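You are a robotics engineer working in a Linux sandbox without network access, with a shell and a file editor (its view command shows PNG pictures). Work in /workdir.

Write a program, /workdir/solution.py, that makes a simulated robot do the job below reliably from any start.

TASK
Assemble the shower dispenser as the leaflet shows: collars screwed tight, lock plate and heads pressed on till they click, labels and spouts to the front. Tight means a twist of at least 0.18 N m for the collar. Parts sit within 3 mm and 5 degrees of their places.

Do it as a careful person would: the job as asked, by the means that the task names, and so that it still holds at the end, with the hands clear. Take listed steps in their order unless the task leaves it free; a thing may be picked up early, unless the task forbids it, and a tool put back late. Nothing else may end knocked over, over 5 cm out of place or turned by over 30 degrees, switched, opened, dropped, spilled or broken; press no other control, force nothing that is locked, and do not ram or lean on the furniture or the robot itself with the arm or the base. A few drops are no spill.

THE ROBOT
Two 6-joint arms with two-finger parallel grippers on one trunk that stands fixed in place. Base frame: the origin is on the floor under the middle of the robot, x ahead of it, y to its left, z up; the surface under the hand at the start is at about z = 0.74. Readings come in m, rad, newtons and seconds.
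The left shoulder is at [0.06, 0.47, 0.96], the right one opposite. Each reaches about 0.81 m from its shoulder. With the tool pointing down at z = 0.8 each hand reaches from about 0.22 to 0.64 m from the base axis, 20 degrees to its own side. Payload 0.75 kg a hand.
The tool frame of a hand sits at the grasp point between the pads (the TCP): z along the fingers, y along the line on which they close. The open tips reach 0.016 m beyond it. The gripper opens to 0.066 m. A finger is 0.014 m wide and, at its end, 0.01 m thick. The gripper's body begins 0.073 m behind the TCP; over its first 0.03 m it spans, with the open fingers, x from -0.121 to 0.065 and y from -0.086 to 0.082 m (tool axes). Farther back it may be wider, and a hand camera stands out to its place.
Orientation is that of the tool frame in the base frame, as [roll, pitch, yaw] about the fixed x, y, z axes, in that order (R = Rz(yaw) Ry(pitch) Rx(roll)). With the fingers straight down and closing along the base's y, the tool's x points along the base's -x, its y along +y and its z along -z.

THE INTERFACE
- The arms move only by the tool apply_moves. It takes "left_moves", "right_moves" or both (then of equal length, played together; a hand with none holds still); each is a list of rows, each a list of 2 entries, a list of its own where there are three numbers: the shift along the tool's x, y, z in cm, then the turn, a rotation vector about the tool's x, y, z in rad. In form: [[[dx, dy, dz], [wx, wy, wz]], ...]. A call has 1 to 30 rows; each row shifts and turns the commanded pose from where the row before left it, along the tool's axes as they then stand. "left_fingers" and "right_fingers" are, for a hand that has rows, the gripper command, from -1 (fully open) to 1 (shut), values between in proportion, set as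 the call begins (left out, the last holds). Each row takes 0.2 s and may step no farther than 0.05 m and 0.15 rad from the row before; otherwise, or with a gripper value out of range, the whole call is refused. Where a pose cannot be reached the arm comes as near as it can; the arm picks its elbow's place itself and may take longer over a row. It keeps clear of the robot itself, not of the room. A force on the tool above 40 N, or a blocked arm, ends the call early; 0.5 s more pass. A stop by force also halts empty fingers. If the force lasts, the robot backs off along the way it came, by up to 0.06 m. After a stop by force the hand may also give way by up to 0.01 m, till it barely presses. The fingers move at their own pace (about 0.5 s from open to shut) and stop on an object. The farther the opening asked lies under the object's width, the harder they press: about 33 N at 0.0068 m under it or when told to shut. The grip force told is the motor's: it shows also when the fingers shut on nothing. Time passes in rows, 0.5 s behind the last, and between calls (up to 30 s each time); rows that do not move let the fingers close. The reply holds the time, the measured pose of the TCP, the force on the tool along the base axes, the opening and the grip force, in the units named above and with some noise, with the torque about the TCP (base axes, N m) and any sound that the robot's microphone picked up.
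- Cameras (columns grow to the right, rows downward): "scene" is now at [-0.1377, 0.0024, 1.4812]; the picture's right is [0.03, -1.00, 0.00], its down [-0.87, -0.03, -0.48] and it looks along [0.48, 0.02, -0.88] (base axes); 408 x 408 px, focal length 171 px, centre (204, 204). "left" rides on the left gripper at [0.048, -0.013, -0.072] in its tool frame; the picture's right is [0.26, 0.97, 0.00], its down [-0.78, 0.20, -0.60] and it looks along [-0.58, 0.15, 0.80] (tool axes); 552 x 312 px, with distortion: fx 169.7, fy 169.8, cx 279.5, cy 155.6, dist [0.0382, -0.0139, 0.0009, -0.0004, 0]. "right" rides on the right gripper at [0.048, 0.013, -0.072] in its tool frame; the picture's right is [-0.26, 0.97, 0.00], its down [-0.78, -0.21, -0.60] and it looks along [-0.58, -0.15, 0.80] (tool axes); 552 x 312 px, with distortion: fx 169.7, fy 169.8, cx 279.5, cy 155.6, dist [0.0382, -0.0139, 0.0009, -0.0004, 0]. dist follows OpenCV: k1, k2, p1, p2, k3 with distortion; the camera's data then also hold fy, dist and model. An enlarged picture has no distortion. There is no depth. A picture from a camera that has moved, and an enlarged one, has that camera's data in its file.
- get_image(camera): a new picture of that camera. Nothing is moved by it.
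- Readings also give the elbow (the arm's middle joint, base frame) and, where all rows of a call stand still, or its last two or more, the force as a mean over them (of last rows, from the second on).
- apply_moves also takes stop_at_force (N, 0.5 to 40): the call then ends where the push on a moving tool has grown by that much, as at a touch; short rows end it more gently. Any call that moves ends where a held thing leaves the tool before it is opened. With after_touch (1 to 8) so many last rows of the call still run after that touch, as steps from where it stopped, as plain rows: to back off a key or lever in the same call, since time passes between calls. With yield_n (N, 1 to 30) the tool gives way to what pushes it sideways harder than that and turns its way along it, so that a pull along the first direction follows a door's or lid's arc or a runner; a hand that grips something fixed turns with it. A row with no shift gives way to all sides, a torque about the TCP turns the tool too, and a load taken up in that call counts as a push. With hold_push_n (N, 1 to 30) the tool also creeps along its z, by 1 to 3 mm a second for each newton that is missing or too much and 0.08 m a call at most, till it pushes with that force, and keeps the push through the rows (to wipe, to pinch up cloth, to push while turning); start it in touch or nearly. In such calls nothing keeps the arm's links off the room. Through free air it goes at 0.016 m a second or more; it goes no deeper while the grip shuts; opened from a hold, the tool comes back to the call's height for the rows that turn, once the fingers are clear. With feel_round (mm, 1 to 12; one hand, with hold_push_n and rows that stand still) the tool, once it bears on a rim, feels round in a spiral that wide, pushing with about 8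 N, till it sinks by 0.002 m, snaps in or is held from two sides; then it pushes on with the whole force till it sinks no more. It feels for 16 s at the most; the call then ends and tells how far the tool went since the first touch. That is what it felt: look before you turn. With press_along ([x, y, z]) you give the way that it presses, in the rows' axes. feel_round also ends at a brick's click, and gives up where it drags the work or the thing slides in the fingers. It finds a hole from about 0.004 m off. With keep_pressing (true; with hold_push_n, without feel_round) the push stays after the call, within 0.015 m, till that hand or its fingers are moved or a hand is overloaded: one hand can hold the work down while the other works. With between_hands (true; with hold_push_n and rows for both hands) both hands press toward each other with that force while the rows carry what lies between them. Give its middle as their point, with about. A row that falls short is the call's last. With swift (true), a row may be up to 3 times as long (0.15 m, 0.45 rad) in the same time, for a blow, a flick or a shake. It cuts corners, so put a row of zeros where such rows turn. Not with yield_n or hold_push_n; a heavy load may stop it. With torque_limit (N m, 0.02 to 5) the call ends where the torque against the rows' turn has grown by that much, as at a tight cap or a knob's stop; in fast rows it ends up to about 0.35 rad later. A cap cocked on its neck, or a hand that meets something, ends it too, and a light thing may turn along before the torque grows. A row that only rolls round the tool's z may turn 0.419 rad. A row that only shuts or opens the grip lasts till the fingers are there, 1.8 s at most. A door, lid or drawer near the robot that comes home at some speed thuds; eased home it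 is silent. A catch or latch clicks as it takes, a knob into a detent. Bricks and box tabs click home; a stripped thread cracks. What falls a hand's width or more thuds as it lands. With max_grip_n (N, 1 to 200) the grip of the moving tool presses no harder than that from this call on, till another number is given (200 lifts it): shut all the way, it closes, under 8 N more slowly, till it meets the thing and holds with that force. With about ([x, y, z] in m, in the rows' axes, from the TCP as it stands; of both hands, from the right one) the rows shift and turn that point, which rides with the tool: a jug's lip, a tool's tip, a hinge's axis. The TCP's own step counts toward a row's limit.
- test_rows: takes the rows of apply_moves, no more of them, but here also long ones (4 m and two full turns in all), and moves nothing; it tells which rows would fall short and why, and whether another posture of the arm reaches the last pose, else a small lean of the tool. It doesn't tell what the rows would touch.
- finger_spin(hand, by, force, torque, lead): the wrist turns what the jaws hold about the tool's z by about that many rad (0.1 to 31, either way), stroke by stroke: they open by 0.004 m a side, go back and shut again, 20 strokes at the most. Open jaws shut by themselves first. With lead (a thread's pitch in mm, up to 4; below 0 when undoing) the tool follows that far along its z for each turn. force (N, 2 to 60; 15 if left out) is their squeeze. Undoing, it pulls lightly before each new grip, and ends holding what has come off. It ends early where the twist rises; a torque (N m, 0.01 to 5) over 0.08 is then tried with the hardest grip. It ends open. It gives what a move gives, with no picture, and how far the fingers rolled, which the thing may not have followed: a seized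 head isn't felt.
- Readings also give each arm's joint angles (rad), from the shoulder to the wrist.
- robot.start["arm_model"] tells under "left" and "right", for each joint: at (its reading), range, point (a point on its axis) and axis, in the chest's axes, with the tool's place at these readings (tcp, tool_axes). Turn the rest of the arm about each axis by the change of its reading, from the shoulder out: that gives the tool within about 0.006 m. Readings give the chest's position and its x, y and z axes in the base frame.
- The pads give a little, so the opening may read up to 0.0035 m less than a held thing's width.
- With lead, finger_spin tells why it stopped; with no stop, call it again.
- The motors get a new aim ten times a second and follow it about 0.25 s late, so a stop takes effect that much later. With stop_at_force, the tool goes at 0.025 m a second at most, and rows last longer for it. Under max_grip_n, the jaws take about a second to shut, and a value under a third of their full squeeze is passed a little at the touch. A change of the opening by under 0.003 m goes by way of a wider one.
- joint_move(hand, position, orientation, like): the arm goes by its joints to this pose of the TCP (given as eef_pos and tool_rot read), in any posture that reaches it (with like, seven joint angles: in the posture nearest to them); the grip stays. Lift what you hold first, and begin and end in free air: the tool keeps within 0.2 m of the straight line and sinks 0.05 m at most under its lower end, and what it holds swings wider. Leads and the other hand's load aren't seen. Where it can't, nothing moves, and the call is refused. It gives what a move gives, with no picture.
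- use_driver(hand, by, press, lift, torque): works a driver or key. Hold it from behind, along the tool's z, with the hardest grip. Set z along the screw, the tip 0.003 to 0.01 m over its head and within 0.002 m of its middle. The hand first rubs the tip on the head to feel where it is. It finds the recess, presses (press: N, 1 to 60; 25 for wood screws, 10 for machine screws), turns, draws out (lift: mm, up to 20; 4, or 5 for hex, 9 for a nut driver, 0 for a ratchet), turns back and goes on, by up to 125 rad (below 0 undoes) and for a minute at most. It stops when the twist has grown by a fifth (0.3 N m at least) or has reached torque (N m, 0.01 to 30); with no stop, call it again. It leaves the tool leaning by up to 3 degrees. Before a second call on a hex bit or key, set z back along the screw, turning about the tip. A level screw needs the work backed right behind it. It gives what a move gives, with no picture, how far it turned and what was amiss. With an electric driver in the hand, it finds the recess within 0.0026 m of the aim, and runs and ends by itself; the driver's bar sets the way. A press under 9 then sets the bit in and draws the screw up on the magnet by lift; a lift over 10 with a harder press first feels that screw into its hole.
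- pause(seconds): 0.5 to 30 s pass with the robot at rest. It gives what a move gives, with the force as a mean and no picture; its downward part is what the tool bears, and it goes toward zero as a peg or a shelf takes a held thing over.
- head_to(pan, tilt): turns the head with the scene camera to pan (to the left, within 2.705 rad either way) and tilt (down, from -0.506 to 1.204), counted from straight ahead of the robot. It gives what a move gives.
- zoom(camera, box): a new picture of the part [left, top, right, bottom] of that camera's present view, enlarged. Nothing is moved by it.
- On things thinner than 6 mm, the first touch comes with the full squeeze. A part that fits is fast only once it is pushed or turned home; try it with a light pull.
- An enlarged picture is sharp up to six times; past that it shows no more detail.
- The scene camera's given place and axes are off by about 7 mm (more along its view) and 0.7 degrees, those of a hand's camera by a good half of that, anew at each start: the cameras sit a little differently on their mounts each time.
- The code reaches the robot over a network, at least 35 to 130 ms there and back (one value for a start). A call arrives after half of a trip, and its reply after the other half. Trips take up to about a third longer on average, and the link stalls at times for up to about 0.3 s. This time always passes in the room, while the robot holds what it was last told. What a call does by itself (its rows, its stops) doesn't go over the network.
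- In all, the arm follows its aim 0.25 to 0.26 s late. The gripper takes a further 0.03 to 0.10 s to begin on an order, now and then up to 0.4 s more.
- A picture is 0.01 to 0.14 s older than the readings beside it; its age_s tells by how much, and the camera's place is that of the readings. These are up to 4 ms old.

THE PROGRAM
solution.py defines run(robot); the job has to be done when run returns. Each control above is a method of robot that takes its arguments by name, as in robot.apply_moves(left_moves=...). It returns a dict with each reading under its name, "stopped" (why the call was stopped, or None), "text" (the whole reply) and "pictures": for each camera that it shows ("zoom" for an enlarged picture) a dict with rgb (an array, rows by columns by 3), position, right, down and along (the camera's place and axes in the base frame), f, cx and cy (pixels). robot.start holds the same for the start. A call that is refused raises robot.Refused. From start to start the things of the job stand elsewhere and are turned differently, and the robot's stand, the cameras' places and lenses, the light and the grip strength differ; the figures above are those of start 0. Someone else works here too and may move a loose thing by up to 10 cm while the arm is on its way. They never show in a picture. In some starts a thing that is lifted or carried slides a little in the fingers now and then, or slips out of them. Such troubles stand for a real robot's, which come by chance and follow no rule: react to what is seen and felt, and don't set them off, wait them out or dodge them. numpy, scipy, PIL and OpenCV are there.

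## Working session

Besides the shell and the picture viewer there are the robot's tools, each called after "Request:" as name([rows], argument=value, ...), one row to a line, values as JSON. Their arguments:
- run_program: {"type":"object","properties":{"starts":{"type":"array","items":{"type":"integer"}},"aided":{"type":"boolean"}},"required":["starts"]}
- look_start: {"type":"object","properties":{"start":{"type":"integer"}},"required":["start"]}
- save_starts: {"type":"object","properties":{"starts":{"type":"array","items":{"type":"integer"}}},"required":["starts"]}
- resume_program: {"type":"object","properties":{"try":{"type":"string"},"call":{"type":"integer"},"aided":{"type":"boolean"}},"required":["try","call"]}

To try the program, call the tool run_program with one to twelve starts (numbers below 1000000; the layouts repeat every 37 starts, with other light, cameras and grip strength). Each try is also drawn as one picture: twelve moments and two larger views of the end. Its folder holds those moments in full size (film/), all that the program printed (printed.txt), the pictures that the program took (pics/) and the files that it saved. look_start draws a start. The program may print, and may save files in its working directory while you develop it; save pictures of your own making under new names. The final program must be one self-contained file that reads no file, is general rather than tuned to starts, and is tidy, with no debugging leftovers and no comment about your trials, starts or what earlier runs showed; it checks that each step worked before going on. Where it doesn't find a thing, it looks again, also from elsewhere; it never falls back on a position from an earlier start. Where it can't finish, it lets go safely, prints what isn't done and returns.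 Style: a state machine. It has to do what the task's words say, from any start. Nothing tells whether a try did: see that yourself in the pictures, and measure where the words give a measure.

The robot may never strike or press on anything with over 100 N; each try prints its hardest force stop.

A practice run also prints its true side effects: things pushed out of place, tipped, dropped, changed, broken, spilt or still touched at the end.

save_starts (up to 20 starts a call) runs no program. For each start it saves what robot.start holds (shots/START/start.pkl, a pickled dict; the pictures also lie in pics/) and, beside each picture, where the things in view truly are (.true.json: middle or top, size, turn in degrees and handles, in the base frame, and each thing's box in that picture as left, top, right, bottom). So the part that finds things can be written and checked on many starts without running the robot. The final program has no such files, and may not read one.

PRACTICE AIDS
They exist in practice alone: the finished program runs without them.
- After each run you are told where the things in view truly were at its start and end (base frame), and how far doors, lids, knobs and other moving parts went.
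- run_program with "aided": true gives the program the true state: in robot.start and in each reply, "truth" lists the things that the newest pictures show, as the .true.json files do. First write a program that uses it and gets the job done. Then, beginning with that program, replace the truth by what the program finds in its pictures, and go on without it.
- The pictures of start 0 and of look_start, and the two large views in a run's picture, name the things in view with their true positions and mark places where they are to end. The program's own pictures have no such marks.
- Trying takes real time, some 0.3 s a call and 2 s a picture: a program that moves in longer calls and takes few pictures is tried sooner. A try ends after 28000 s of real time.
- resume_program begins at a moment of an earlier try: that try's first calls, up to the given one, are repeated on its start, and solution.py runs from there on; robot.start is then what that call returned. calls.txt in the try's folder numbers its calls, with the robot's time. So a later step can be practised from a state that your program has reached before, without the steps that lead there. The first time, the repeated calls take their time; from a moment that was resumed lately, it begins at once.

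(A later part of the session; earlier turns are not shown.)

```bash
cd /workdir && cat src/f_things.py src/g_world.py
```

```text
# ---------------------------------------------------------------- the loose parts, and how to find one in pictures


def ramp(value, low, high):
    return np.clip((value - low) / (high - low), 0, 1)


def tint(view, colour):
    """How much each pixel has one of the parts' colours, judged against the colour of the board's mat."""
    if colour not in view.maps:
        r, g, b = np.moveaxis(np.log(view.smooth + 6) - np.log(view.mat + 6).astype(np.float32), 2, 0)
        pale = ramp(np.hypot(r - g - 0.15, b - g + 0.1), 0.4, 0.25)
        view.maps[colour] = {
            'green': lambda: ramp(2 * g - r - b, 0.25, 0.6) * ramp(g - r, 0.05, 0.2),
            'blue': lambda: ramp(b - r, 0.4, 0.65) * ramp(b - g, 0.1, 0.25),
            'orange': lambda: ramp(r - b, 0.9, 1.25) * ramp(r, -0.3, 0.1) * ramp(r - g, 0.95, 0.8),
            'white': lambda: ramp(r + g + b, 0.3, 1.2) * pale,
            'black': lambda: ramp(r + g + b, -0.3, -1.3) * pale}[colour]().astype(np.float32)
    return view.maps[colour]


def tinted_edges(view, colour, blur):
    if (colour, blur) not in view.maps:
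        own = cv2.GaussianBlur(grain(tint(view, colour), 0.12), (0, 0), blur) * max(1.0, blur / 1.5)
        view.maps[colour, blur] = 0.6 * view.edges(blur) + 0.4 * own
    return view.maps[colour, blur]


def ground(P):
    """The height of the board or the table under each point."""
    (x0, y0, x1, y1), x, y = BOARD * MM, P[..., 0], P[..., 1]
    return np.where((x > x0) & (x < x1) & (y > y0) & (y < y1), 0, TABLE_Z * MM)


def around(radius, heights, count=6, phase=0.0):
    angles = phase + np.arange(count) * 2 * np.pi / count
    return np.array([(radius * np.cos(a), radius * np.sin(a), z) for z in heights for a in angles]) * MM


class Kind:
    """A kind of part. Its core is a few points that show its colour; rests are the ways it can lie (turns about
    x and then y, in degrees), stands those in which it can be set down; homes are the holders it may be in; it
    looks the same after a turn by its period."""

    def __init__(self, name, shape, core, rests, stands, period, homes=()):
        self.name, self.shape, self.core, self.period = name, shape, core, period
        self.rests, self.stands = (spin(Y, np.array(turns)[:, 1] * DEG) @ spin(X, np.array(turns)[:, 0] * DEG)
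                                   for turns in (rests, stands))
        self.homes = [shift(*vec(*place) * MM) for place in homes]
        corners = shape.corners()
        self.hull = corners[ConvexHull(corners).vertices]
        self.skin = np.vstack([self.hull[::len(self.hull) // 16 + 1], shape.table[::len(shape.table) // 40, :3]])
        self.bounds = np.array([corners.min(0), corners.max(0)])
        self.middle = self.bounds.mean(0)
        self.radius = length(corners - self.middle).max()

    def grounded(self, poses):
        P = carry(poses, self.hull)
        return shift(z=(ground(P) - P[..., 2]).max(-1)) @ poses

    def centre(self, poses):
        return poses[..., :3, :3] @ self.middle + poses[..., :3, 3]

    def turned(self, poses, rotvecs):
        """Poses turned about the part's middle."""
        return nudged(poses @ shift(*self.middle), np.concatenate([0 * rotvecs, rotvecs], -1)) @ shift(*-self.middle)


BOTTLE = Kind('bottle', bottle_shape(), np.vstack([around(28, (7, 85), 4, np.pi / 4), around(9, (99,), 3)]),
              [(0, 0)] * 3 + [(90, 0)] * 3 + [(a, b) for a in (15, 35, 50, 65, 78) for b in (-15, 0, 15)],
              [(0, 0), (90, 0), (-90, 0), (0, 90), (0, -90)], np.pi / 2)
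PUMP = Kind('pump', pump_shape(), np.vstack([around(7, (1,), 4), around(0, (-20, -8, 10, 16, 26), 1)]),
            [(96, 0), (83, 0), (60, 0), (40, 0)], [(96, 0)], 0, [(RACK_X, y, RACK_TOP) for y in RACK_YS])
COLLAR = Kind('collar', collar_shape(), around(12, (14,), 8),
              [(0, 0)] * 3 + [(180, 0), (90, 0), (25, 0)], [(0, 0), (90, 0)], 0, [(-5, y, 0) for y in COLLAR_YS])
PLATE = Kind('plate', plate_shape(), np.array([(x, y, 4) for x in (-15, 15) for y in (-110, -90, -32, 32, 90, 110)]) * MM,
             [(0, 0), (0, 0), (4, 0), (9, 0), (0, 18)], [(0, 0)], np.pi, [PLATE_REST])
HEAD = Kind('head', head_shape(), np.vstack([around(8, (16,), 5), np.array([(x, 0, 17) for x in (-18, -26, -34)]) * MM]),
            [(0, 0), (0, -21), (93, -12), (-93, -12)] * 2 + [(20, -10), (-20, -10), (0, 30), (50, -20), (-50, -20), (180, 0)],
            [(0, 0), (90, -12), (-90, -12)], 2 * np.pi, [(PEG_X, y, PEG_TOP) for y in PEG_YS])


PLAY = spread(0.7, 0.7, 0.4, 0.5, 0.5, 1)


class Thing(Body):
    def __init__(self, kind, colour):
        super().__init__(kind.shape, kind.homes[len(kind.homes) // 2] if kind.homes else np.eye(4))
        self.kind, self.colour = kind, colour
        self.name = colour + ' ' + kind.name if kind is BOTTLE else kind.name
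        self.found = self.sure = self.fast = self.level = False
        self.seat = None
        self.doubt = spread(20, 20, 20, 20, 20, 20)
        self.credit, self.presses = 0.0, 0
        self.faces = np.zeros(4)
        self.mishaps, self.eyes = {}, []

    @property
    def centre(self):
        return self.kind.centre(self.pose)

    @property
    def held(self):
        return self.parent is not None and self.seat is None

    def prior(self):
        """Where the part is expected on what carries it, and how closely. In a seat it only stirs within the play."""
        if self.seat and self.seat.done:
            return nudged(self.local, 0.05 * offset(self.local, self.seat.middle())), 0.9 * self.doubt + 0.1 * PLAY
        return self.resting(self.doubt + spread(0.3, 0.1 if self.held else 0.3, 0.3, 0.3, 0.4, 0.3))

    def resting(self, doubt):
        """The pose and a doubt about it; a small part that seems nearly to stand on the ground or a holder does so."""
        if self.parent is None and self.kind in (HEAD, COLLAR) and lean(self.local) < 7 * DEG:
            pose = self.kind.turned(self.local, np.cross(self.local[:3, 2], Z))
            homes = [home[2, 3] for home in self.kind.homes if length(offset(home, pose)[:2]) < 4 * MM]
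            gap = min((floor - pose[2, 3] for floor in homes + [ground(pose[:3, 3])]), key=abs)
            if abs(gap) < 4 * MM:
                free = np.diag([1, 1, 0, 0, 0, 1])
                return shift(z=gap) @ pose, free @ doubt @ free + spread(0.2, 0.2, 0.4, 0.4, 0.4, 0.2)
        return self.local, doubt

    def labelled(self):
        """Whether it is known which side has the label, if any; the part's axes are turned to have it in front."""
        if self.kind is not BOTTLE:
            return True
        k = self.faces.argmax()
        second, best = np.sort(self.faces)[-2:]
        if best >= 0 and best > 3 * second:
            self.local, self.faces = self.local @ spin(Z, k * np.pi / 2), np.roll(self.faces, -k)
            return True
        if best != 0:
            self.faces = np.zeros(4)
        return False


class Clues:
    """What one view tells of a part within some distance of a point: how far off the known bodies are at each
    pixel, where the part's colour stands out, and the rays through those pixels that no known body accounts for."""

    def __init__(self, view, thing, blockers, near, within):
        self.view, self.thing = view, thing
        self.eye = view.camera.pose[:3, 3]
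        v, u = np.mgrid[1:view.rgb.shape[0]:3, 1:view.rgb.shape[1]:3]
        rays = view.rays(np.c_[u.ravel(), v.ravel()])
        far = ranges(blockers, self.eye, rays).reshape(u.shape).astype(np.float32)
        self.far = cv2.erode(far, np.ones((3, 3))) + 8 * MM
        way = (self.eye[2] - 10 * MM) / np.maximum(-rays[:, 2], 0.05)
        close = length((self.eye + rays * way[:, None] - near)[:, :2]) < within
        colour = tint(view, thing.colour)[v, u]
        size = thing.kind.radius * view.f[0] / length(self.eye - near) / 3
        self.colour = np.clip(1.4 * (colour - 0.9 * cv2.GaussianBlur(colour, (0, 0), min(size, 30))), 0, 1)
        self.rays = rays[close & (self.far.ravel() > way) & (self.colour.ravel() > 0.35)]
        self.some = RANDOM.permutation(self.rays)[:30].astype(np.float32)

    def shown(self, Q):
        uv = self.view.pixels(Q)
        return uv, self.view.holds(uv) & (length(Q) < sample(self.far, (uv - 1) / 3))

    def guesses(self, count):
        """Resting poses that put some point of the part's core on one of the rays."""
        kind = self.thing.kind
        rays = RANDOM.choice(self.rays, count)
        rest = spin(Z, RANDOM.uniform(-np.pi, np.pi, count)) @ RANDOM.choice(kind.rests, count)
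        anchor = (rest[:, :3, :3] @ RANDOM.choice(kind.core, count)[..., None])[..., 0]
        height = anchor[:, 2] - (rest[:, 2, :3] @ kind.hull.T).min(1)
        spots = np.zeros((count, 3))
        for _ in range(2):
            spots = self.eye + rays * ((height + ground(spots) - self.eye[2]) / np.minimum(rays[:, 2], -0.05))[:, None]
        return kind.grounded(frame(p=spots - anchor) @ rest)

    def colouring(self, local):
        """How far the part has its colour at each pose (in the camera's axes); a bottle also has to cover the rays."""
        kind = self.thing.kind
        uv, shown = self.shown(carry(local, kind.core.astype(np.float32)))
        merit = 0.35 * dot(sample(self.colour, (uv - 1) / 3), shown) / (shown.sum(1) + 1.5)
        if kind is BOTTLE:
            rays = np.moveaxis(self.some @ self.view.camera.pose[:3, :3] @ local[:, :3, :3], 2, 0) + 1e-9
            low, high = ((bound - inv(local)[:, :3, 3]).T[..., None] / rays for bound in kind.bounds)
            merit += 0.4 * np.sum(np.minimum(low, high).max(0) < np.maximum(low, high).min(0), 1) / (len(self.some) + 1)
        return merit

    def edging(self, local, blur):
        """How well the picture's edges run along the part's at each pose."""
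        shape, view = self.thing.shape, self.view
        P, T, facing, _ = shape.outline(inv(local)[:, :3, 3], np.linspace(0, len(shape.table) - 1, 90).astype(int))
        uv, shown = self.shown(carry(local, P))
        ways = doubled(view.pixels(carry(local, P + 0.5 * MM * T)) - uv)
        pixels = blur * view.f[0] / np.median(length(local[:, :3, 3]))
        edges = tinted_edges(view, self.thing.colour, float(np.clip(round(2 * pixels) / 2, 1, 6)))
        shown &= facing
        return dot(dot(sample(edges, uv), ways), shown) / (0.7 * shown.sum(1) + 0.3 * facing.sum(1) + 3)


def likeness(clues, poses, blur=None):
    """A quick measure of how well each of many poses fits the pictures: by colour, and with a blur (m) by edges."""
    total, weights = np.zeros((2, len(poses)))
    for clue in clues:
        local = (inv(clue.view.camera.pose) @ poses).astype(np.float32)
        middle = clue.thing.kind.centre(local)
        weight = clue.view.holds(clue.view.pixels(middle), 10) * clue.view.f[0] / length(middle)
        some = np.flatnonzero(weight)
        if len(some):
            total[some] += weight[some] * (clue.colouring(local[some]) + (clue.edging(local[some], blur) if blur else 0))
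        weights += weight
    return total / (weights + 0.05 * weights.max() + 1e-9)


def refine(thing, views, blockers, covariance, search=False):
    """Fits a part to the pictures from its present pose, and tells how well they bear it out (0 to 1)."""
    start, blockers = thing.local, blockers + [thing]
    if search:
        seek(views, [thing], blockers, thing, covariance)
    thing.doubt = fit(views, [thing], blockers, {thing: (start, covariance)})[thing]
    return credit(thing, views, blockers)


def relocate(mover, views, blockers, covariance):
    """Tries a pose farther off for a body with all that rides on it, and keeps it if it fits clearly better."""
    start, group = mover.local, [body for body in blockers if body.rides(mover)]
    before = support(views, group, blockers)[0]
    if before < 0.8:
        seek(views[-1:], group, blockers, mover, covariance)
        fit(views, group, blockers, {mover: (start, covariance)})
        if support(views, group, blockers)[0] > before + 0.06:
            return True
    mover.local = start
    return False


def credit(thing, views, blockers):
    others = [body for body in blockers if body is not thing]
    share, count = support(views, [thing], others + [thing], evenly=True)
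    whole = sum(trace.count for trace in trace_all(views, [thing], [thing]))
    core = carry(thing.pose, thing.kind.core)
    colour = np.concatenate([sample(tint(view, thing.colour), view.project(core[view.sees(core, others)])) for view in views])
    return share * (0.7 + 0.3 * ramp(colour.sum() / (len(colour) + 0.5), 0.1, 0.6)) * min(1, 2.2 * count / (whole + 20)) ** 0.5


def intrudes(kind, poses, bodies):
    """Whether a part at each pose would reach into one of the bodies."""
    points = carry(poses, np.vstack([kind.core, kind.middle]))
    inside = np.zeros(len(poses), bool)
    for body in bodies:
        inside |= body.shape.outside(carry(inv(body.pose), points)).min(1) < -1.0 * MM
    return inside


def hunt(thing, views, blockers, near, within):
    """Seeks a part lying loose within some distance of a point. Gives some poses, each with its credit."""
    kind = thing.kind
    clues = [Clues(view, thing, blockers, near, within) for view in views]
    most = max(len(clue.rays) for clue in clues)
    if most < 2:
        return []
    clues = [clue for clue in clues if len(clue.rays) > 0.1 * most]
    poses = np.concatenate([clue.guesses(int(5000 * len(clue.rays) / most)) for clue in clues])
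    poses = poses[np.argsort(-likeness(clues, poses) - 0.12 * RANDOM.random(len(poses)))[:2000]]

    def vary(poses):
        steps = RANDOM.standard_normal((len(poses), 6)) * size
        steps[:, 3:] *= 1.2 / kind.radius
        steps[:, 3:5] *= RANDOM.random((len(poses), 1)) < 0.4
        return kind.grounded(frame(p=steps[:, :3]) @ kind.turned(poses, steps[:, 3:]))

    for size, keep in ((5, 80), (3.5, 50), (2.5, 30), (1.8, 20), (1.2, 14), (0.8, 10)):
        size *= np.sqrt(kind.radius / 0.06) * MM
        poses = poses[~intrudes(kind, poses, blockers)]
        if not len(poses):
            return []
        poses = climb(lambda trials: likeness(clues, trials, 0.6 * size), poses, vary, keep, 20)
    results, tried, before = [], [], (thing.local, thing.doubt)
    for pose in poses[np.argsort(-likeness(clues, poses, 0.6 * size))]:
        if len(tried) < 4 and not any(apart(kind, pose, other) < 2 * MM for other in tried):
            tried.append(pose)
            thing.local = pose
            merit = refine(thing, showing(views, thing.centre), blockers, spread(4, 4, 1, 3, 3, 6))
            results.append((merit * (1 - 0.6 * intrudes(kind, thing.local[None], blockers)[0]), thing.local))
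    thing.local, thing.doubt = before
    return results


def showing(views, point):
    return [view for view in views if view.holds(view.project(point), -20)] or views[:1]


def aligned(kind, pose, like):
    """Of the poses in which a part looks the same, the one nearest to another."""
    R = pose[:3, :3].T @ like[:3, :3]
< truncated lines 290-378 >
...lars = [Seat(bracket, 'collar on the ' + under.name, COLLAR, under, (0, 0, 96), [(50, 16), (21, 16)], 8) for under in bottles]
    plate = Seat(bracket, 'lock plate', PLATE, None, (0, 0, POST_TOP), [(58, 0), (24, 0)], 3)
    heads = [Seat(bracket, 'head on the ' + under.name, HEAD, under, (0, 0, 21.5), [(42, 0), (18, 0)], 3.5) for under in pumps]
    return [bottles, pumps, collars, [plate], heads]


class World:
    def __init__(self, robot):
        self.robot = robot
        self.arms = [Arm(robot, 'left'), Arm(robot, 'right')]
        self.scene_camera = Body()
        self.board, self.bracket = Body(board_shape()), Body(bracket_shape())
        self.bracket.doubt = spread(0.5, 0.5, 0.01, 0.01, 0.01, 0.2)
        self.shelf, self.leaflet = Body(shelf_shape()), Body(leaflet_shape())
        self.things = ([Thing(BOTTLE, colour) for colour in POCKETS] + [Thing(PLATE, 'black')]
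                       + [Thing(kind, colour) for kind, colour in ((PUMP, 'white'), (COLLAR, 'white'), (HEAD, 'black'))
                          for _ in POCKETS])
        self.steps = leaflet_steps(self.bracket)
        self.seats = sum(self.steps, [])
        self.mats, self.phantoms = {}, []

    def bodies(self, but=None):
        return [self.board, self.bracket, self.shelf, self.leaflet] + [t for t in self.things if t.found and t is not but]

    def seat_under(self, thing):
        """The free seat in which a loose part seems to be, if any."""
        return next((seat for seat in self.seats if seat.takes(thing) and seat.holds(thing)), None)

    def borne_out(self, body, views, blockers):
        """Whether the views, if they show enough of it, agree with the place of a body and all that rides on it."""
        share, count = support(views, [other for other in blockers if other.rides(body)], blockers)
        return share > 0.35 or count < (50 if body is self.board else 120)

    def picture(self, name, camera, whole=None, points=None):
        """A camera's whole picture, or the part of it around some points, enlarged."""
        if whole is None:
            return View(self.robot.get_image(camera=name)['pictures'][name], camera)
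        uv = np.clip(whole.project(points), 0, whole.size)
        size = whole.size * np.clip(((uv.max(0) - uv.min(0)) / whole.size).max(), 1 / 6, 0.6)
        corner = np.clip((uv.max(0) + uv.min(0) - size) / 2, 0, whole.size - size)
        box = [int(v) for v in np.round(np.r_[corner, corner + size])]
        return View(self.robot.zoom(camera=name, box=box)['pictures']['zoom'], camera)

    def weigh_light(self, name, views, blockers):
        points = MAT_POINTS[views[0].sees(MAT_POINTS, blockers)]
        if len(points) > 25:
            self.mats[name] = np.median(sample(views[0].smooth, views[0].project(points)), 0)
        for view in views:
            view.mat = self.mats.get(name, self.mats['scene'])

    # ------------------------------------------------------------ through the scene camera

    def find_board(self):
        """Sets the board's frame: where the scene camera and the arms stand in it."""
        fixed, camera = [self.board, self.bracket], self.scene_camera
        whole = self.picture('scene', camera)
        camera.local = whole.told
        view = self.picture('scene', camera, whole, np.array([(0.15, -0.5, 0.75), (0.15, 0.55, 0.75), (0.8, 0, 0.75)]))
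        x, y = np.mgrid[0.15:0.6:0.006, -0.25:0.3:0.006].reshape(2, -1)
        _, board = max((scan(view, fixed, shift(x, y, 0.75) @ spin(Z, yaw * DEG), 2.0)
                        for yaw in (0, -4, 4, -8, 8)), key=lambda result: result[0])
        camera.local = inv(board) @ whole.told
        seek([view], fixed, fixed, camera, spread(8, 8, 8, 0.7, 0.7, 1.2))
        fit([view], fixed, fixed, {camera: (camera.local, spread(10, 10, 10, 1, 1, 1))})
        base = frame(p=camera.local[:3, 3]) @ spin(Z, heading(camera.local @ inv(whole.told))) @ frame(p=-whole.told[:3, 3])
        self.shelf.local = base
        self.leaflet.local = shift(0.42, 0, TABLE_Z * MM)
        for arm in self.arms:
            arm.mount = base @ arm.shoulder
            arm.locate(arm.told)
        fit([view], [self.shelf], [], {self.shelf: (base, spread(8, 1, 1, 0.1, 0.1, 0.7))}, (5, 5, 4, 2, 1))
        return self.borne_out(self.board, [view], fixed + [self.shelf])

    def follow_board(self, views):
        """Where the board has slid, moves all that does not stand on it the other way."""
        camera, blockers = self.scene_camera, self.bodies()
        start, before = camera.local, support(views, [self.board], blockers)[0]
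        seek(views, [self.board], blockers, camera, SLIDING)
        fit(views, [self.board], blockers, {camera: (start, SLIDING)})
        if support(views, [self.board], blockers)[0] < before + 0.05:
            camera.local = start
        moved = camera.local @ inv(start)
        for body in [self.shelf, self.leaflet] + [t for t in self.things if t.parent is None and ground(t.centre) < 0]:
            body.local = moved @ body.local
        for arm in self.arms:
            arm.mount = moved @ arm.mount
            arm.locate(arm.told)

    def find_bracket(self, views):
        """Seeks the bracket, with what is on it, within a hand's breadth or two of where it was."""
        bracket, blockers = self.bracket, self.bodies()
        group, start = [body for body in blockers if body.rides(bracket)], bracket.local
        if not self.borne_out(bracket, views, blockers):
            view, = self.scene_views([(-130, -250, 150, 250, 120)])
            x, y = np.mgrid[-0.13:0.13:0.004, -0.13:0.13:0.004].reshape(2, -1)
            _, bracket.local = max((scan(view, group, shift(x, y) @ start @ spin(Z, yaw * DEG), 1.5)
                                    for yaw in range(-45, 46, 3)), key=lambda result: result[0])
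        relocate(bracket, views, blockers, SHOVED / 9)
        fit(views, group, blockers, {bracket: (bracket.local, SHOVED / 25)})
        bracket.doubt = SHOVED / 100
        if not self.borne_out(bracket, views, blockers):
            bracket.local = start
            raise Trouble('the bracket is not to be seen')

    def find_leaflet(self):
        view, = self.scene_views([(280, -380, 520, 380, 280)])
        x, y = np.mgrid[0.3:0.56:0.005, -0.3:0.3:0.005].reshape(2, -1)
        _, pose = max((scan(view, [self.leaflet], shift(x, y, TABLE_Z * MM) @ spin(Z, yaw * DEG), 2.0)
                       for yaw in range(-24, 25, 3)), key=lambda result: result[0])
        self.leaflet.local = pose
        fit([view], [self.leaflet], [], {self.leaflet: (pose, spread(4, 4, 0.2, 0.05, 0.05, 2))})

    def scene_views(self, patches):
        """The whole picture and an enlarged one for each patch (x0, y0, x1, y1, height in mm)."""
        camera = self.scene_camera
        whole = self.picture('scene', camera)
        views = [self.picture('scene', camera, whole, MM * np.array([(x, y, z) for x in (x0, x1) for y in (y0, y1) for z in (0, top)]))
                 for x0, y0, x1, y1, top in patches]
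        if len(views) > 1:
            self.follow_board(views)
        fit(views, [self.board, self.bracket], self.bodies(), {camera: (camera.local, spread(3, 3, 3, 0.3, 0.3, 0.3))})
        self.weigh_light('scene', [whole] + views, self.bodies())
        return views

    def survey(self):
        """Finds everything that is not yet in its place. Tells whether the board is still where it was."""
        views = self.scene_views([(x0, y0, x0 + 240, y0 + 290, 70) for x0 in (-110, 120) for y0 in (-420, -140, 140)])
        if not self.borne_out(self.board, views, self.bodies()):
            return False
        self.find_bracket(views)
        loose = [t for t in self.things if t.parent is None]
        for thing in loose:
            if thing.found and credit(thing, views, self.bodies()) < 0.6 * min(thing.credit, GOOD):
                thing.found = thing.sure = False
        for thing in loose:
            if not thing.found:
                self.find(thing, views, thing.centre, 0.16)
                if thing.credit < GOOD:
                    self.find(thing, views, vec(0.15, 0, 0), 0.65, (thing.credit, thing.local))
                thing.sure = thing.credit > 0.7 and lean(thing.pose) < 3 * DEG
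        self.read_labels(views)
        return True

    # ------------------------------------------------------------ through either camera

    def find(self, thing, views, near, within, rival=None):
        """Seeks a part afresh: on its holders, in its seats and lying loose. A rival pose has to be beaten.
        What the scene camera takes for a part where a closer look has shown none counts for less."""
        kind, fingers = thing.kind, [f for arm in self.arms if views[0].camera is arm.camera for f in arm.fingers]
        blockers, results = self.bodies(but=thing) + fingers, [rival] if rival else []
        for home in kind.homes + [shift(z=seat.rest) @ seat.pose for seat in self.seats if seat.takes(thing)]:
            if length(home[:3, 3] - near) < within + 0.1 and not any(
                    t.kind is kind and length(t.pose[:3, 3] - home[:3, 3]) < 10 * MM for t in self.things if t in blockers):
                merit, pose = on_holder(thing, views, blockers, home)
                results.append((merit + 0.05 if merit > FAIR else 0.5 * merit, pose))
        if rival or max((merit for merit, _ in results), default=0) < 0.7:
            results += hunt(thing, views, blockers, near, within)
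        for phantom in self.phantoms if not fingers else ():
            results = [(merit, pose) for merit, pose in results if merit > GOOD or length(kind.centre(pose) - phantom) > 30 * MM]
        thing.credit, pose = max(results, key=lambda result: result[0], default=(0, thing.local))
        thing.found, thing.doubt = thing.credit > 0.25, spread(2, 2, 2, 2, 2, 2)
        if thing.found:
            pose = aligned(kind, pose, thing.local)
            thing.faces *= apart(kind, pose, thing.local) < 8 * MM
            thing.local = pose

    def read_labels(self, views, more=()):
        """Counts for each side of each bottle what speaks for the label being on it."""
        blockers = self.bodies() + list(more)
        for bottle, view, k in product([t for t in self.things if t.kind is BOTTLE and t.found and t.sure], views, range(4)):
            face = bottle.pose @ spin(Z, k * np.pi / 2)
            sight = view.camera.pose[:3, 3] - carry(face, LABEL_POINTS.mean(0))
            facing = unit(sight) @ -face[:3, 0]
            if facing < 0.22 or facing * view.f[0] / length(sight) < 200:
                continue
            label, plain = (view.project(P[view.sees(P, blockers)]) for P in (carry(face, LABEL_POINTS), carry(face, PLAIN_POINTS)))
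            if len(label) >= 5:
                colour = sample(tint(view, bottle.colour), label)
                if np.median(colour) > 0.6:
                    bottle.faces[k] -= 1
                elif colour.max() < 0.05 and np.sum(sample(tint(view, bottle.colour), plain) > 0.7) > max(2, 0.7 * len(plain)):
                    bottle.faces[k] += 1

    # ------------------------------------------------------------ through a hand's camera

    def calibrate(self, arm):
        """Finds how the camera sits on the hand, from where it sees the open fingers."""
        whole = self.picture(arm.side, arm.camera)
        arm.camera.local = nominal = inv(arm.told) @ whole.told
        points = carry(arm.tool.pose, np.array([(0, -48, 5), (0, 48, 5)]) * MM)
        views = [whole, self.picture(arm.side, arm.camera, whole, points)]
        fingers = [Body(finger.shape, finger.local, arm.tool) for finger in arm.fingers]
        covariance = spread(4, 4, 4, 0.25, 0.25, 0.25)
        seek(views[:1], fingers, fingers, arm.camera, covariance)
        seek(views[1:], fingers, fingers, arm.camera, covariance / 25)
        fit(views, fingers, fingers, {arm.camera: (nominal, covariance)})
        arm.calibrated = support(views[1:], fingers, fingers)[0] > 0.7
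        return arm.calibrated

    def look(self, arm, focus=(), points=None):
        """Takes a whole and an enlarged picture, and fits the tool's pose and the parts in focus to them."""
        whole = self.picture(arm.side, arm.camera)
        arm.read_camera(whole.told)
        tool, bracket, blockers = arm.tool, self.bracket, self.bodies() + arm.fingers
        expected, doubt = tool.local, arm.drift.doubt(arm.q) + spread(0.7, 0.7, 0.7, 0.3, 0.3, 0.3)
        things = [t for t in self.things if t in focus or (t.found and t.sure and not t.held)]
        marks, results = [self.board, bracket] + [t for t in things if t.sure and not t.held], []
        for wider in (1, 6, 30):
            tool.local = expected
            seek([whole], marks, blockers, tool, wider * doubt)
            fit([whole], marks, blockers, {tool: (expected, 4 * wider * doubt)}, (1.4, 1.0))
            results.append((support([whole], marks, blockers)[0] - 0.05 * len(results), wider, tool.local))
            if results[-1][0] > GOOD:
                break
        _, wider, tool.local = max(results, key=lambda result: result[0])
        if points is None and focus:
            points = carry(focus[0].pose, focus[0].kind.hull)
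        views = [whole]
        if points is not None:
            views.append(self.picture(arm.side, arm.camera, whole, (points[:, None] + 9 * MM * CORNERS).reshape(-1, 3)))
        self.weigh_light(arm.side, views, blockers)
        priors = {thing: thing.prior() for thing in things}
        priors[bracket] = bracket.local, bracket.doubt + spread(0.3, 0.3, 0.01, 0.01, 0.01, 0.15)
        priors[tool] = expected, (3 + wider) * doubt
        before = {body: body.local for body in things + [bracket]}
        doubts = fit(views, [self.board, bracket] + things, blockers, priors)
        suspects = {t: t.doubt + (SLID if t.held else JOLTED) for t in focus if not (t.seat and t.seat.done)}
        if not self.borne_out(bracket, [whole], blockers):
            suspects = {bracket: SHOVED}
        moved = {body: body.resting(wide) if body in things else (body.local, wide)
                 for body, wide in suspects.items() if relocate(body, views, blockers, wide)}
        if moved:
            doubts = fit(views, [self.board, bracket] + things, blockers, {**priors, **moved})
        if not (self.borne_out(self.board, [whole], blockers) and self.borne_out(bracket, [whole], blockers)):
            tool.local = expected
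            for body, local in before.items():
                body.local = local
            raise Trouble('the %s camera does not show the board and the bracket where they were' % arm.side)
        for body in before:
            body.doubt = doubts[body]
        arm.drift.learn(arm.q, offset(forward(arm.q)[0], inv(arm.mount) @ tool.local), doubts[tool])
        arm.locate(arm.told)
        for thing in focus:
            thing.credit = credit(thing, views[-1:], blockers)
        self.read_labels(views[-1:], arm.fingers)
        return views
```

```bash
cd /workdir && sed -n 283,310p src/f_things.py; sed -n 1,72p src/g_world.py
```

```text
def showing(views, point):
    return [view for view in views if view.holds(view.project(point), -20)] or views[:1]


def aligned(kind, pose, like):
    """Of the poses in which a part looks the same, the one nearest to another."""
    R = pose[:3, :3].T @ like[:3, :3]
    angle = np.arctan2(R[1, 0] - R[0, 1], R[0, 0] + R[1, 1])
    return pose @ spin(Z, angle - wrap(angle, kind.period) if kind.period else angle)


def apart(kind, A, B):
    """How far a part's farthest corner lies between two poses."""
    return length(carry(aligned(kind, A, B), kind.hull) - carry(B, kind.hull)).max()


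def on_holder(thing, views, blockers, home):
    """The credit and the pose of a part if it is in a holder, turned as fits best."""
    before, views = (thing.local, thing.doubt), showing(views, home[:3, 3])
    if thing.kind is HEAD:
        poses = home @ spin(Z, np.arange(0, 360, 5) * DEG)
        clues = [Clues(view, thing, blockers, home[:3, 3], 0.1) for view in views]
        home = poses[likeness(clues, poses, 1.2 * MM).argmax()]
    thing.local = inv(thing.base) @ home
    result = refine(thing, views, blockers, spread(1, 1, 0.5, 1, 1, 3), search=True), thing.local
    thing.local, thing.doubt = before
    return result
# ---------------------------------------------------------------- what is known of the table, kept up by looking

GOOD, FAIR = 0.55, 0.42
MAT_POINTS = np.array([(x, y, 0) for x in range(-70, 211, 14) for y in range(-370, 371, 14)]) * MM
LABEL_POINTS = np.array([(-25, y, z) for y in (-12, -4, 4, 12) for z in (42, 51, 64, 73)]) * MM
CORNERS = np.array(list(product((-1, 1), repeat=3)))
PLAIN_POINTS = np.array([(-25, y, z) for y in (-12, -4, 4, 12) for z in (12, 19, 26, 86)]) * MM
SLID, JOLTED = spread(4, 0.5, 4, 1.5, 8, 1.5), spread(3, 3, 2, 3, 3, 5)
SHOVED, SLIDING = spread(12, 12, 0.05, 0.05, 0.05, 5), spread(10, 15, 0.01, 0.001, 0.001, 1.2)


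class Seat:
    """A place for a part, at a point (mm) of the bracket or of the part in the seat under it. The way in is straight
    down, with a halt to look and aim at each of the stations: a height over the seat, and the level of the part
    that has to be centred there. A part that is yet to be fastened rests higher by so much."""

    def __init__(self, bracket, name, kind, under, point, stations, rest=0):
        self.bracket, self.name, self.kind, self.under = bracket, name, kind, under
        self.point, self.stations, self.rest = vec(*point) * MM, np.array(stations) * MM, rest * MM
        self.part, self.done = None, False

    @property
    def on(self):
        return self.under.part if self.under else self.bracket

    @property
    def pose(self):
        return frame(p=carry(self.on.pose, self.point)) @ spin(Z, heading(self.bracket.pose))

    def takes(self, thing):
        """Whether the seat is ready and meant for a part."""
        return not self.part and self.on and thing.kind is self.kind and (self.kind is not BOTTLE or thing.name == self.name)

    def fill(self, thing):
        thing.attach(self.on)
        self.part, thing.seat = thing, self

    def middle(self):
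        """The pose of the seat's part, on what is under it, in the middle of its play."""
        return frame(p=self.point) @ spin(Z, heading(self.part.local))

    def confirm(self):
        part, gain = self.part, PLAY @ np.linalg.inv(PLAY + 4 * self.part.doubt)
        part.local, part.doubt = nudged(self.middle(), gain @ offset(self.middle(), part.local)), PLAY / 2
        self.done = True

    def empty(self):
        self.part.attach(None)
        self.part.seat, self.part.fast = None, False
        self.part, self.done = None, False

    def misfit(self, thing):
        """How far a part is beside the seat, how far above it, and by how much it is turned."""
        away = offset(self.pose, thing.pose if thing.kind is BOTTLE else aligned(thing.kind, thing.pose, self.pose))
        return length(away[:2]), away[2], length(away[3:])

    def yaw(self):
        return wrap(heading(self.part.pose) - heading(self.pose))

    def holds(self, thing):
        aside, above, askew = self.misfit(thing)
        return aside < 3.5 * MM and above < self.rest + 4.5 * MM and askew < 8 * DEG


def leaflet_steps(bracket):
    """The seats, step by step."""
    bottles = [Seat(bracket, colour + ' bottle', BOTTLE, None, (0, y, FLOOR), [(48, 0), (30, 0)]) for colour, y in POCKETS.items()]
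    pumps = [Seat(bracket, 'pump in the ' + under.name, PUMP, under, (0, 0, NECK_TOP), [(104, -88), (32, -26)]) for under in bottles]
    collars = [Seat(bracket, 'collar on the ' + under.name, COLLAR, under, (0, 0, 96), [(50, 16), (21, 16)], 8) for under in bottles]
    plate = Seat(bracket, 'lock plate', PLATE, None, (0, 0, POST_TOP), [(58, 0), (24, 0)], 3)
    heads = [Seat(bracket, 'head on the ' + under.name, HEAD, under, (0, 0, 21.5), [(42, 0), (18, 0)], 3.5) for under in pumps]
    return [bottles, pumps, collars, [plate], heads]
```

```bash
cd /workdir && cat src/i_skills.py
```

```text
# ---------------------------------------------------------------- what the hands do


def load_of(world, arm):
    return next((thing for thing in world.things if thing.parent is arm.tool), None)


def travel(world, arm, q, width=None):
    """Takes the tool, and what it holds, over all that is in the way to a posture."""
    load = load_of(world, arm)
    path = Room(world.bodies(but=load)).route(arm, q, load)
    if path is None:
        raise Trouble('no free way for the %s hand' % arm.side)
    path = np.vstack([arm.q, path])
    steps = offset(forward(path[:-1])[0], forward(path[1:])[0])
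    way = np.r_[0, np.cumsum(np.maximum(length(steps[:, :3]) / (30 * MM), length(steps[:, 3:]) / 0.13))]
    stops = np.linspace(0, way[-1], int(way[-1]) + 2)[1:]
    path = np.transpose([np.interp(stops, way, joint) for joint in path.T])
    for leg in np.array_split(path, len(path) // 10 + 1):
        if not arm.follow(leg, width):
            raise Trouble('the %s arm was stopped on its way' % arm.side)


def park(world, arms):
    for arm in arms:
        if not arm.parked:
            travel(world, arm, arm.parking)


def bring(world, arm, goal, width=None):
    """Travels to a pose of the tool with the other arm out of the way. An arm that has not yet been seen
    against the board goes by way of a look at the bracket."""
    park(world, [other for other in world.arms if other is not arm])
    if not len(arm.drift.postures):
        get_bearings(world, arm)
    q, play = arm.posture(goal)
    if play < 0:
        raise Trouble('out of reach of the %s hand' % arm.side)
    travel(world, arm, q, width)


def get_bearings(world, arm):
    tilt, yaw, x, y, z = ((0, 50, 0.07, 0.12, 0.23), (0, 20, 0.12, 0.2, 0.25), (-15, 70, 0.03, 0.16, 0.22))[arm.attempts % 3]
    arm.attempts += 1
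    goal = frame(turn(-arm.sign * yaw * DEG * Z) @ DOWN, (x, arm.sign * y, z)) @ spin(Y, tilt * DEG)
    for _ in range(30):
        if arm.posture(goal)[1] < 0.3:
            goal = frame(p=0.01 * unit((arm.mount[:3, 3] - goal[:3, 3]) * (1, 1, 0))) @ goal
    travel(world, arm, arm.posture(goal)[0], OPEN)
    if not (arm.calibrated or world.calibrate(arm)):
        raise Trouble('the %s camera does not make out the fingers' % arm.side)
    world.look(arm)


def examine(world, arm, thing):
    """Looks at a part; where it is not as expected, seeks it close by, or turned in its seat. Tells whether it has
    stayed put."""
    before = thing.pose
    views = world.look(arm, [thing])
    if thing.seat:
        if thing.credit < GOOD:
            turned = on_holder(thing, views, world.bodies(but=thing) + arm.fingers, thing.seat.pose)
            thing.credit, thing.local = max(turned, (thing.credit, thing.local), key=lambda result: result[0])
        return thing.credit > 0.2
    if thing.credit < GOOD:
        world.find(thing, views, thing.kind.centre(before), 0.13, (thing.credit, thing.local))
        if thing.found and apart(thing.kind, thing.pose, before) > 4 * MM:
            world.look(arm, [thing])
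    thing.found = thing.sure = thing.credit > FAIR
    if not thing.found:
        world.phantoms.append(thing.kind.centre(before))
    return thing.found and apart(thing.kind, thing.pose, before) < 8 * MM


def grasp(world, move):
    """Goes to a part and grips it. Tells whether the part was still where the move expected it."""
    arm, thing, back = move.arm, move.thing, move.thing.kind.grasps.back
    move.find_way_out(world, move.taking())
    bring(world, arm, move.taking(back), move.opening)
    if not (examine(world, arm, thing) and move.has_room(world)):
        return False
    arm.settle(move.taking(back), across=2 * MM, height=5 * MM, angle=1.5 * DEG)
    arm.glide(move.taking(14 * MM))
    if not (examine(world, arm, thing) and move.has_room(world)):
        arm.glide(frame(p=(back - 14 * MM) * move.outward) @ arm.pose())
        return False
    arm.settle(move.taking(14 * MM), height=4 * MM)
    arm.glide(move.taking())
    if -arm.miss(move.taking())[0] @ move.outward > 5 * MM:
        raise Trouble('the fingers have met something beside the %s' % thing.name)
    arm.settle(move.taking(), across=1.2 * MM, tries=3)
    if not arm.grip(move.width):
        raise Trouble('the %s did not come into the fingers' % thing.name)
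    return True


def pick_up(world, move):
    """Takes the gripped part as riding with the tool, centred between the pads, and lifts it free."""
    thing, skew = move.thing, lean(move.righting) / DEG / 4
    move.origin = Spot(thing.pose, rise_from(Room(world.bodies(but=thing)), thing))
    thing.attach(move.arm.tool)
    thing.local = move.righting @ thing.local
    thing.local = shift(y=-(thing.local @ move.grasp @ inv(move.righting))[1, 3]) @ thing.local
    thing.doubt = spread(*vec(1.5, 0.7, 1.5, 1.5, 2.5, 1.5) + skew)
    lift(world, move.arm, thing)


def lift(world, arm, thing):
    arm.glide(shift(z=rise_from(Room(world.bodies(but=thing)), thing)) @ arm.pose())


def watch(world, move, points=None):
    """Looks at the held part, and at the part that it is to go on."""
    return world.look(move.arm, [move.thing] + [move.seat.on] * isinstance(move.seat.on, Thing), points)


def aim(world, move, station, aside=np.zeros(3)):
    """Holds the part at a station over its seat, looking and correcting till it is centred."""
    arm, thing, seat = move.arm, move.thing, move.seat
    height, level = seat.stations[station]
    across, angle = (0.6 * MM, min(0.8 * DEG, 0.8 * MM / thing.kind.bounds[1, 1])) if station else (1.5 * MM, 1.2 * DEG)
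    for _ in range(4):
        closely = station and thing.kind is not HEAD
        shown = around(thing.kind.bounds[1, 0] / MM, (level / MM,), 4) if closely else thing.kind.hull
        watch(world, move, np.vstack([carry(thing.pose, shown), seat.pose[:3, 3] + (level + height - 8 * MM) * Z]))
        goal, point = frame(p=aside) @ move.placing(height), carry(thing.local, (0, 0, level))
        away, askew = arm.miss(goal, point)
        if length(away[:2]) < across and length(askew) < 1.2 * angle:
            return
        if arm.settle(goal, point, 0.8 * across, 2 * MM, angle) and length(away[:2]) < 3 * across and length(askew) < 2 * DEG:
            return
    if length(arm.miss(goal, point)[0][:2]) > 3 * MM:
        raise Trouble('the %s cannot be brought over its place' % thing.name)


def deliver(world, move):
    bring(world, move.arm, move.placing(move.seat.stations[0, 0]))
    for station, (height, _) in enumerate(move.seat.stations):
        if station:
            move.arm.glide(move.placing(height))
        aim(world, move, station)


def sink(move, aside=np.zeros(3)):
    """Lowers the part in short steps till it rests or is caught. Gives how far above its seat it has stayed."""
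    arm, rest = move.arm, move.seat.rest
    beyond = 0 if move.thing.kind is PLATE else 4 * MM
    height, stalls = move.height(), 0
    while stalls < 2 and height > rest - beyond + 1.5 * MM:
        goal = max(height - (8 if height > rest + 12 * MM else 6) * MM - 2 * MM * stalls, rest - beyond)
        arm.glide(frame(p=aside) @ move.placing(goal), touch=True)
        height, before = move.height(), height
        stalls = (2 if height < rest + 2 * MM else stalls + 1) if before - height < 0.5 * (before - goal) else 0
    return height


def insert(world, move):
    """Lowers the part into its seat; where it catches on the way, lifts it, aims afresh and tries again."""
    arm, thing, seat = move.arm, move.thing, move.seat
    aside, clicks = np.zeros(3), arm.clicks
    for attempt in range(5):
        height = sink(move, aside)
        if thing.kind is HEAD and height > seat.rest + 4 * MM:
            arm.feel()
            height = move.height()
        if arm.clicks > clicks:
            return
        if height < seat.rest + 5 * MM:
            watch(world, move)
            if seat.misfit(thing)[1] < seat.rest + 4 * MM:
                return
        aside = min(attempt, 2) * 0.5 * MM * vec(np.cos(2.4 * attempt), np.sin(2.4 * attempt), 0)
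        arm.glide(move.placing(seat.stations[1, 0]))
        aim(world, move, 1, aside)
    raise Trouble('the %s does not go into its place' % thing.name)


def back_off(world, move):
    move.arm.open(move.opening)
    move.find_way_out(world, move.arm.pose())
    move.arm.glide(frame(p=move.thing.kind.grasps.back * move.outward) @ move.arm.pose())


def let_go(world, move):
    move.thing.attach(None)
    move.thing.doubt = spread(1, 1, 1.5, 1, 1, 1)
    if move.thing.fast:
        move.seat.fill(move.thing)
    back_off(world, move)


def withdraw(world, arm):
    """After a mishap: takes a hand out from among the parts, with its load if it still has one."""
    load = load_of(world, arm)
    if load and arm.width < 4 * MM:
        load.attach(None)
        load.found = load.sure = False
        arm.held_width, load = 0.0, None
    if load:
        load.doubt = SLID
        lift(world, arm, load)
    else:
        if arm.shut and arm.width > 2 * MM:
            arm.open(arm.width + 14 * MM)
        room, tool = Room(world.bodies()), arm.pose()
        if room.hand_gaps(arm, tool[None], arm.q[None], vec(arm.width))[0].min() < 15 * MM:
            arm.glide(frame(p=45 * MM * unit(Z - tool[:3, 1] * tool[2, 1])) @ tool)


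# ---------------------------------------------------------------- pressing a part home, and turning a spout to the front

MOST_FORCE = 32


def fingertips(seat, yaws, tilts):
    """Poses of the tool that have the tips of the fingers, or their lower edges, on top of a seat's part."""
    top = frame(p=carry(seat.part.pose, seat.kind.bounds[1] * Z)) @ spin(Z, heading(seat.pose) + yaws)
    return top @ frame(DOWN) @ spin(Y, tilts) @ shift(5 * MM * np.sign(tilts), 0, -16 * MM)


def press_home(world, seat):
    """Presses on the top of the plate or a head with the fingertips, which also sets a head level. The part is fast
    if it clicks or is seen to be down. Each further try goes about it in another way."""
    thing, room = seat.part, Room(world.bodies(but=seat.part))
    width, step = (52 * MM, 180) if thing.kind is PLATE else (6 * MM, 30)
    turns = np.array(list(product(range(0, 360, step), fan(30, 10)))) * DEG
    tools = fingertips(seat, *turns.T)
    costs = np.array([room.strain(arm, tools, width) + room.strain(arm, shift(z=50 * MM) @ tools, width)
                      + 0.5 * arm.parked for arm in world.arms])
    costs += 4 * np.abs(turns[:, 1]) + thing.presses * RANDOM.random(costs.shape)
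    a, k = np.unravel_index(costs.argmin(), costs.shape)
    arm, thing.presses = world.arms[a], thing.presses + 1
    if costs[a, k] >= NEVER:
        raise Trouble('no hand can press on the %s' % seat.name)
    bring(world, arm, shift(z=50 * MM) @ tools[k], width)
    if thing.fast and not examine(world, arm, thing):
        seat.empty()
        raise Trouble('the %s is gone' % seat.name)
    for height, lower in ((50, 8), (8, -1)):
        if lower < 0 or not thing.fast:
            world.look(arm, [thing])
        arm.settle(shift(z=height * MM) @ fingertips(seat, *turns[k]), (0, 0, 16 * MM), 1.5 * MM, 3 * MM)
        arm.glide(shift(z=lower * MM) @ fingertips(seat, *turns[k]), touch=lower < 0)
    thing.doubt, thing.level = spread(0.5, 0.5, 0.5 if thing.fast else 2, 1, 1, 1.5), True
    thing.fast |= arm.press(MOST_FORCE)
    arm.glide(shift(z=45 * MM) @ arm.pose())
    world.look(arm, [thing])
    thing.fast |= seat.holds(thing) and thing.credit > GOOD and seat.misfit(thing)[1] < 0.9 * MM


def swivel(world, seat):
    head = seat.part
    move = Options(world, head).direct(seat)
    if move.cost >= NEVER or not grasp(world, move):
        raise Trouble('the %s cannot be gripped' % seat.name)
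    arm, axis = move.arm, frame(p=head.pose[:3, 3])
    turning = spin(Z, -seat.yaw())
    arm.glide(axis @ turning @ inv(axis) @ arm.pose(), touch=True)
    head.local, head.doubt, head.level = head.local @ turning, spread(0.5, 0.5, 0.5, 1, 1, 5), False
    back_off(world, move)
    examine(world, arm, head)


# ---------------------------------------------------------------- screwing a collar tight

PITCH = 3.2 * MM
TIGHT = 0.31
COLLAR_OPENING = 45 * MM
BACK = shift(z=-38 * MM)


def collar_grasp(collar, angles, tilt):
    return frame(p=collar.pose[:3, 3] + 11 * MM * Z) @ spin(Z, angles) @ frame(DOWN) @ spin(Y, tilt) @ shift(z=-8 * MM)


def plan_stroke(world, collar, at_hand):
    """The arm, the tool's tilt and its first and last angle about the collar that make the longest clockwise turn."""
    room, angles, options = Room(world.bodies(but=collar)), -np.arange(0, 720, 6) * DEG, []
    for arm, tilt in product(world.arms, vec(0, 6, -6, 12, -12, 20, -20, 30, -30) * DEG):
        tools = collar_grasp(collar, angles, tilt)
        q, play = arm.posture(tools)
        free = (room.strain(arm, tools, COLLAR_OPENING) < NEVER) & (play > 0.17) & (arm.posture(tools @ BACK)[1] > 0.08)
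        breaks = np.flatnonzero(np.r_[True, ~(free[1:] & free[:-1]) | (np.abs(np.diff(q, axis=0)).max(1) > 0.25), True])
        k = np.diff(breaks).argmax()
        first, last = angles[breaks[k]], angles[breaks[k + 1] - 1]
        ease = min(np.median(play[breaks[k]:breaks[k + 1]]), 0.5)
        merit = first - last - 6 * abs(tilt) + 4 * ease + 0.8 * (arm is at_hand) - 2 * collar.mishaps.get((arm, tilt), 0)
        if first - last > 0.6:
            options.append((merit, arm, tilt, first, last))
    if not options:
        raise Trouble('no hand can turn the collar')
    return max(options, key=lambda option: option[0])[1:]


def screw(arm, collar, tilt, first, angles, push=4 * MM, wait=0):
    """Takes the tool round the collar's axis through some angles, following the thread with a light push."""
    tools = shift(z=(angles - first) * PITCH / (2 * np.pi) - push) @ collar_grasp(collar, angles, tilt)
    if not arm.follow(arm.posture(tools)[0], touch=True, wait=wait):
        raise Trouble('the %s hand was stopped at the collar' % arm.side)
    return angles[-1]


def stroke(arm, seat, tilt, first, last):
    """Turns the held collar: briskly while it is well above its seat, then step by step, feeling the twist, and
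    by little steps where that rises. Tells whether it has come tight, and the angle reached."""
    collar, angle, strong = seat.part, first, 0
    brisk = max(last, first - (seat.misfit(collar)[1] - 1.5 * MM) * 2 * np.pi / PITCH)
    if brisk < first - 0.2:
        angle = screw(arm, collar, tilt, first, np.arange(first - 0.13, brisk - 0.07, -0.13))
    while angle > last + 0.03 and arm.width > arm.held_width - 2 * MM:
        near = arm.twist > 0.14
        angle = screw(arm, collar, tilt, first, vec(angle - (0.04 if near else 0.12)), wait=2 * near)
        strong += arm.twist > 0.7 * TIGHT
        if arm.twist > (1 if near else 1.3) * TIGHT or strong > 5:
            return True, angle
    return False, angle


def swing(arm, collar, tilt, start, end):
    """Takes the open fingers round the collar."""
    angles = np.linspace(start, end, int(abs(end - start) / 0.14) + 2)
    if not arm.follow(arm.posture(collar_grasp(collar, angles, tilt))[0]):
        raise Trouble('the %s hand was stopped beside the collar' % arm.side)


def tighten(world, seat, at_hand):
    """Screws the collar down stroke by stroke, with a look before each grip; where it binds above its seat, turns it
    back."""
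    collar, bottle = seat.part, seat.on
    arm, tilt, first, last = plan_stroke(world, collar, at_hand)
    collar.mishaps[arm, tilt] = collar.mishaps.get((arm, tilt), 0) + 1
    bring(world, arm, collar_grasp(collar, first, tilt) @ BACK, COLLAR_OPENING)
    world.look(arm, [collar, bottle])
    arm.settle(collar_grasp(collar, first, tilt) @ BACK, across=2 * MM, height=4 * MM, angle=1.5 * DEG)
    arm.glide(collar_grasp(collar, first, tilt))
    turned, tight = 0.0, False
    while not tight and turned < 4.5 * 2 * np.pi:
        world.look(arm, [collar, bottle])
        if not seat.holds(collar):
            break
        arm.settle(collar_grasp(collar, first, tilt), across=0.8 * MM)
        if not arm.grip(32 * MM):
            raise Trouble('the collar did not come into the fingers')
        height = arm.pose()[2, 3]
        tight, angle = stroke(arm, seat, tilt, first, last)
        turned += first - angle
        collar.local = shift(z=arm.pose()[2, 3] - height) @ collar.local
        collar.doubt = spread(0.7, 0.7, 1.5, 1, 1, 1)
        arm.open(COLLAR_OPENING)
        if not tight:
            swing(arm, collar, tilt, angle, first)
    world.look(arm, [collar, bottle])
    if tight and seat.misfit(collar)[1] > 2.5 * MM:
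        swing(arm, collar, tilt, angle, last)
        arm.grip(32 * MM)
        screw(arm, collar, tilt, last, np.arange(last, first, 0.1), 0.0)
        arm.open(COLLAR_OPENING)
        tight, collar.doubt = False, JOLTED
    collar.fast = tight
    arm.glide(arm.pose() @ BACK)
```

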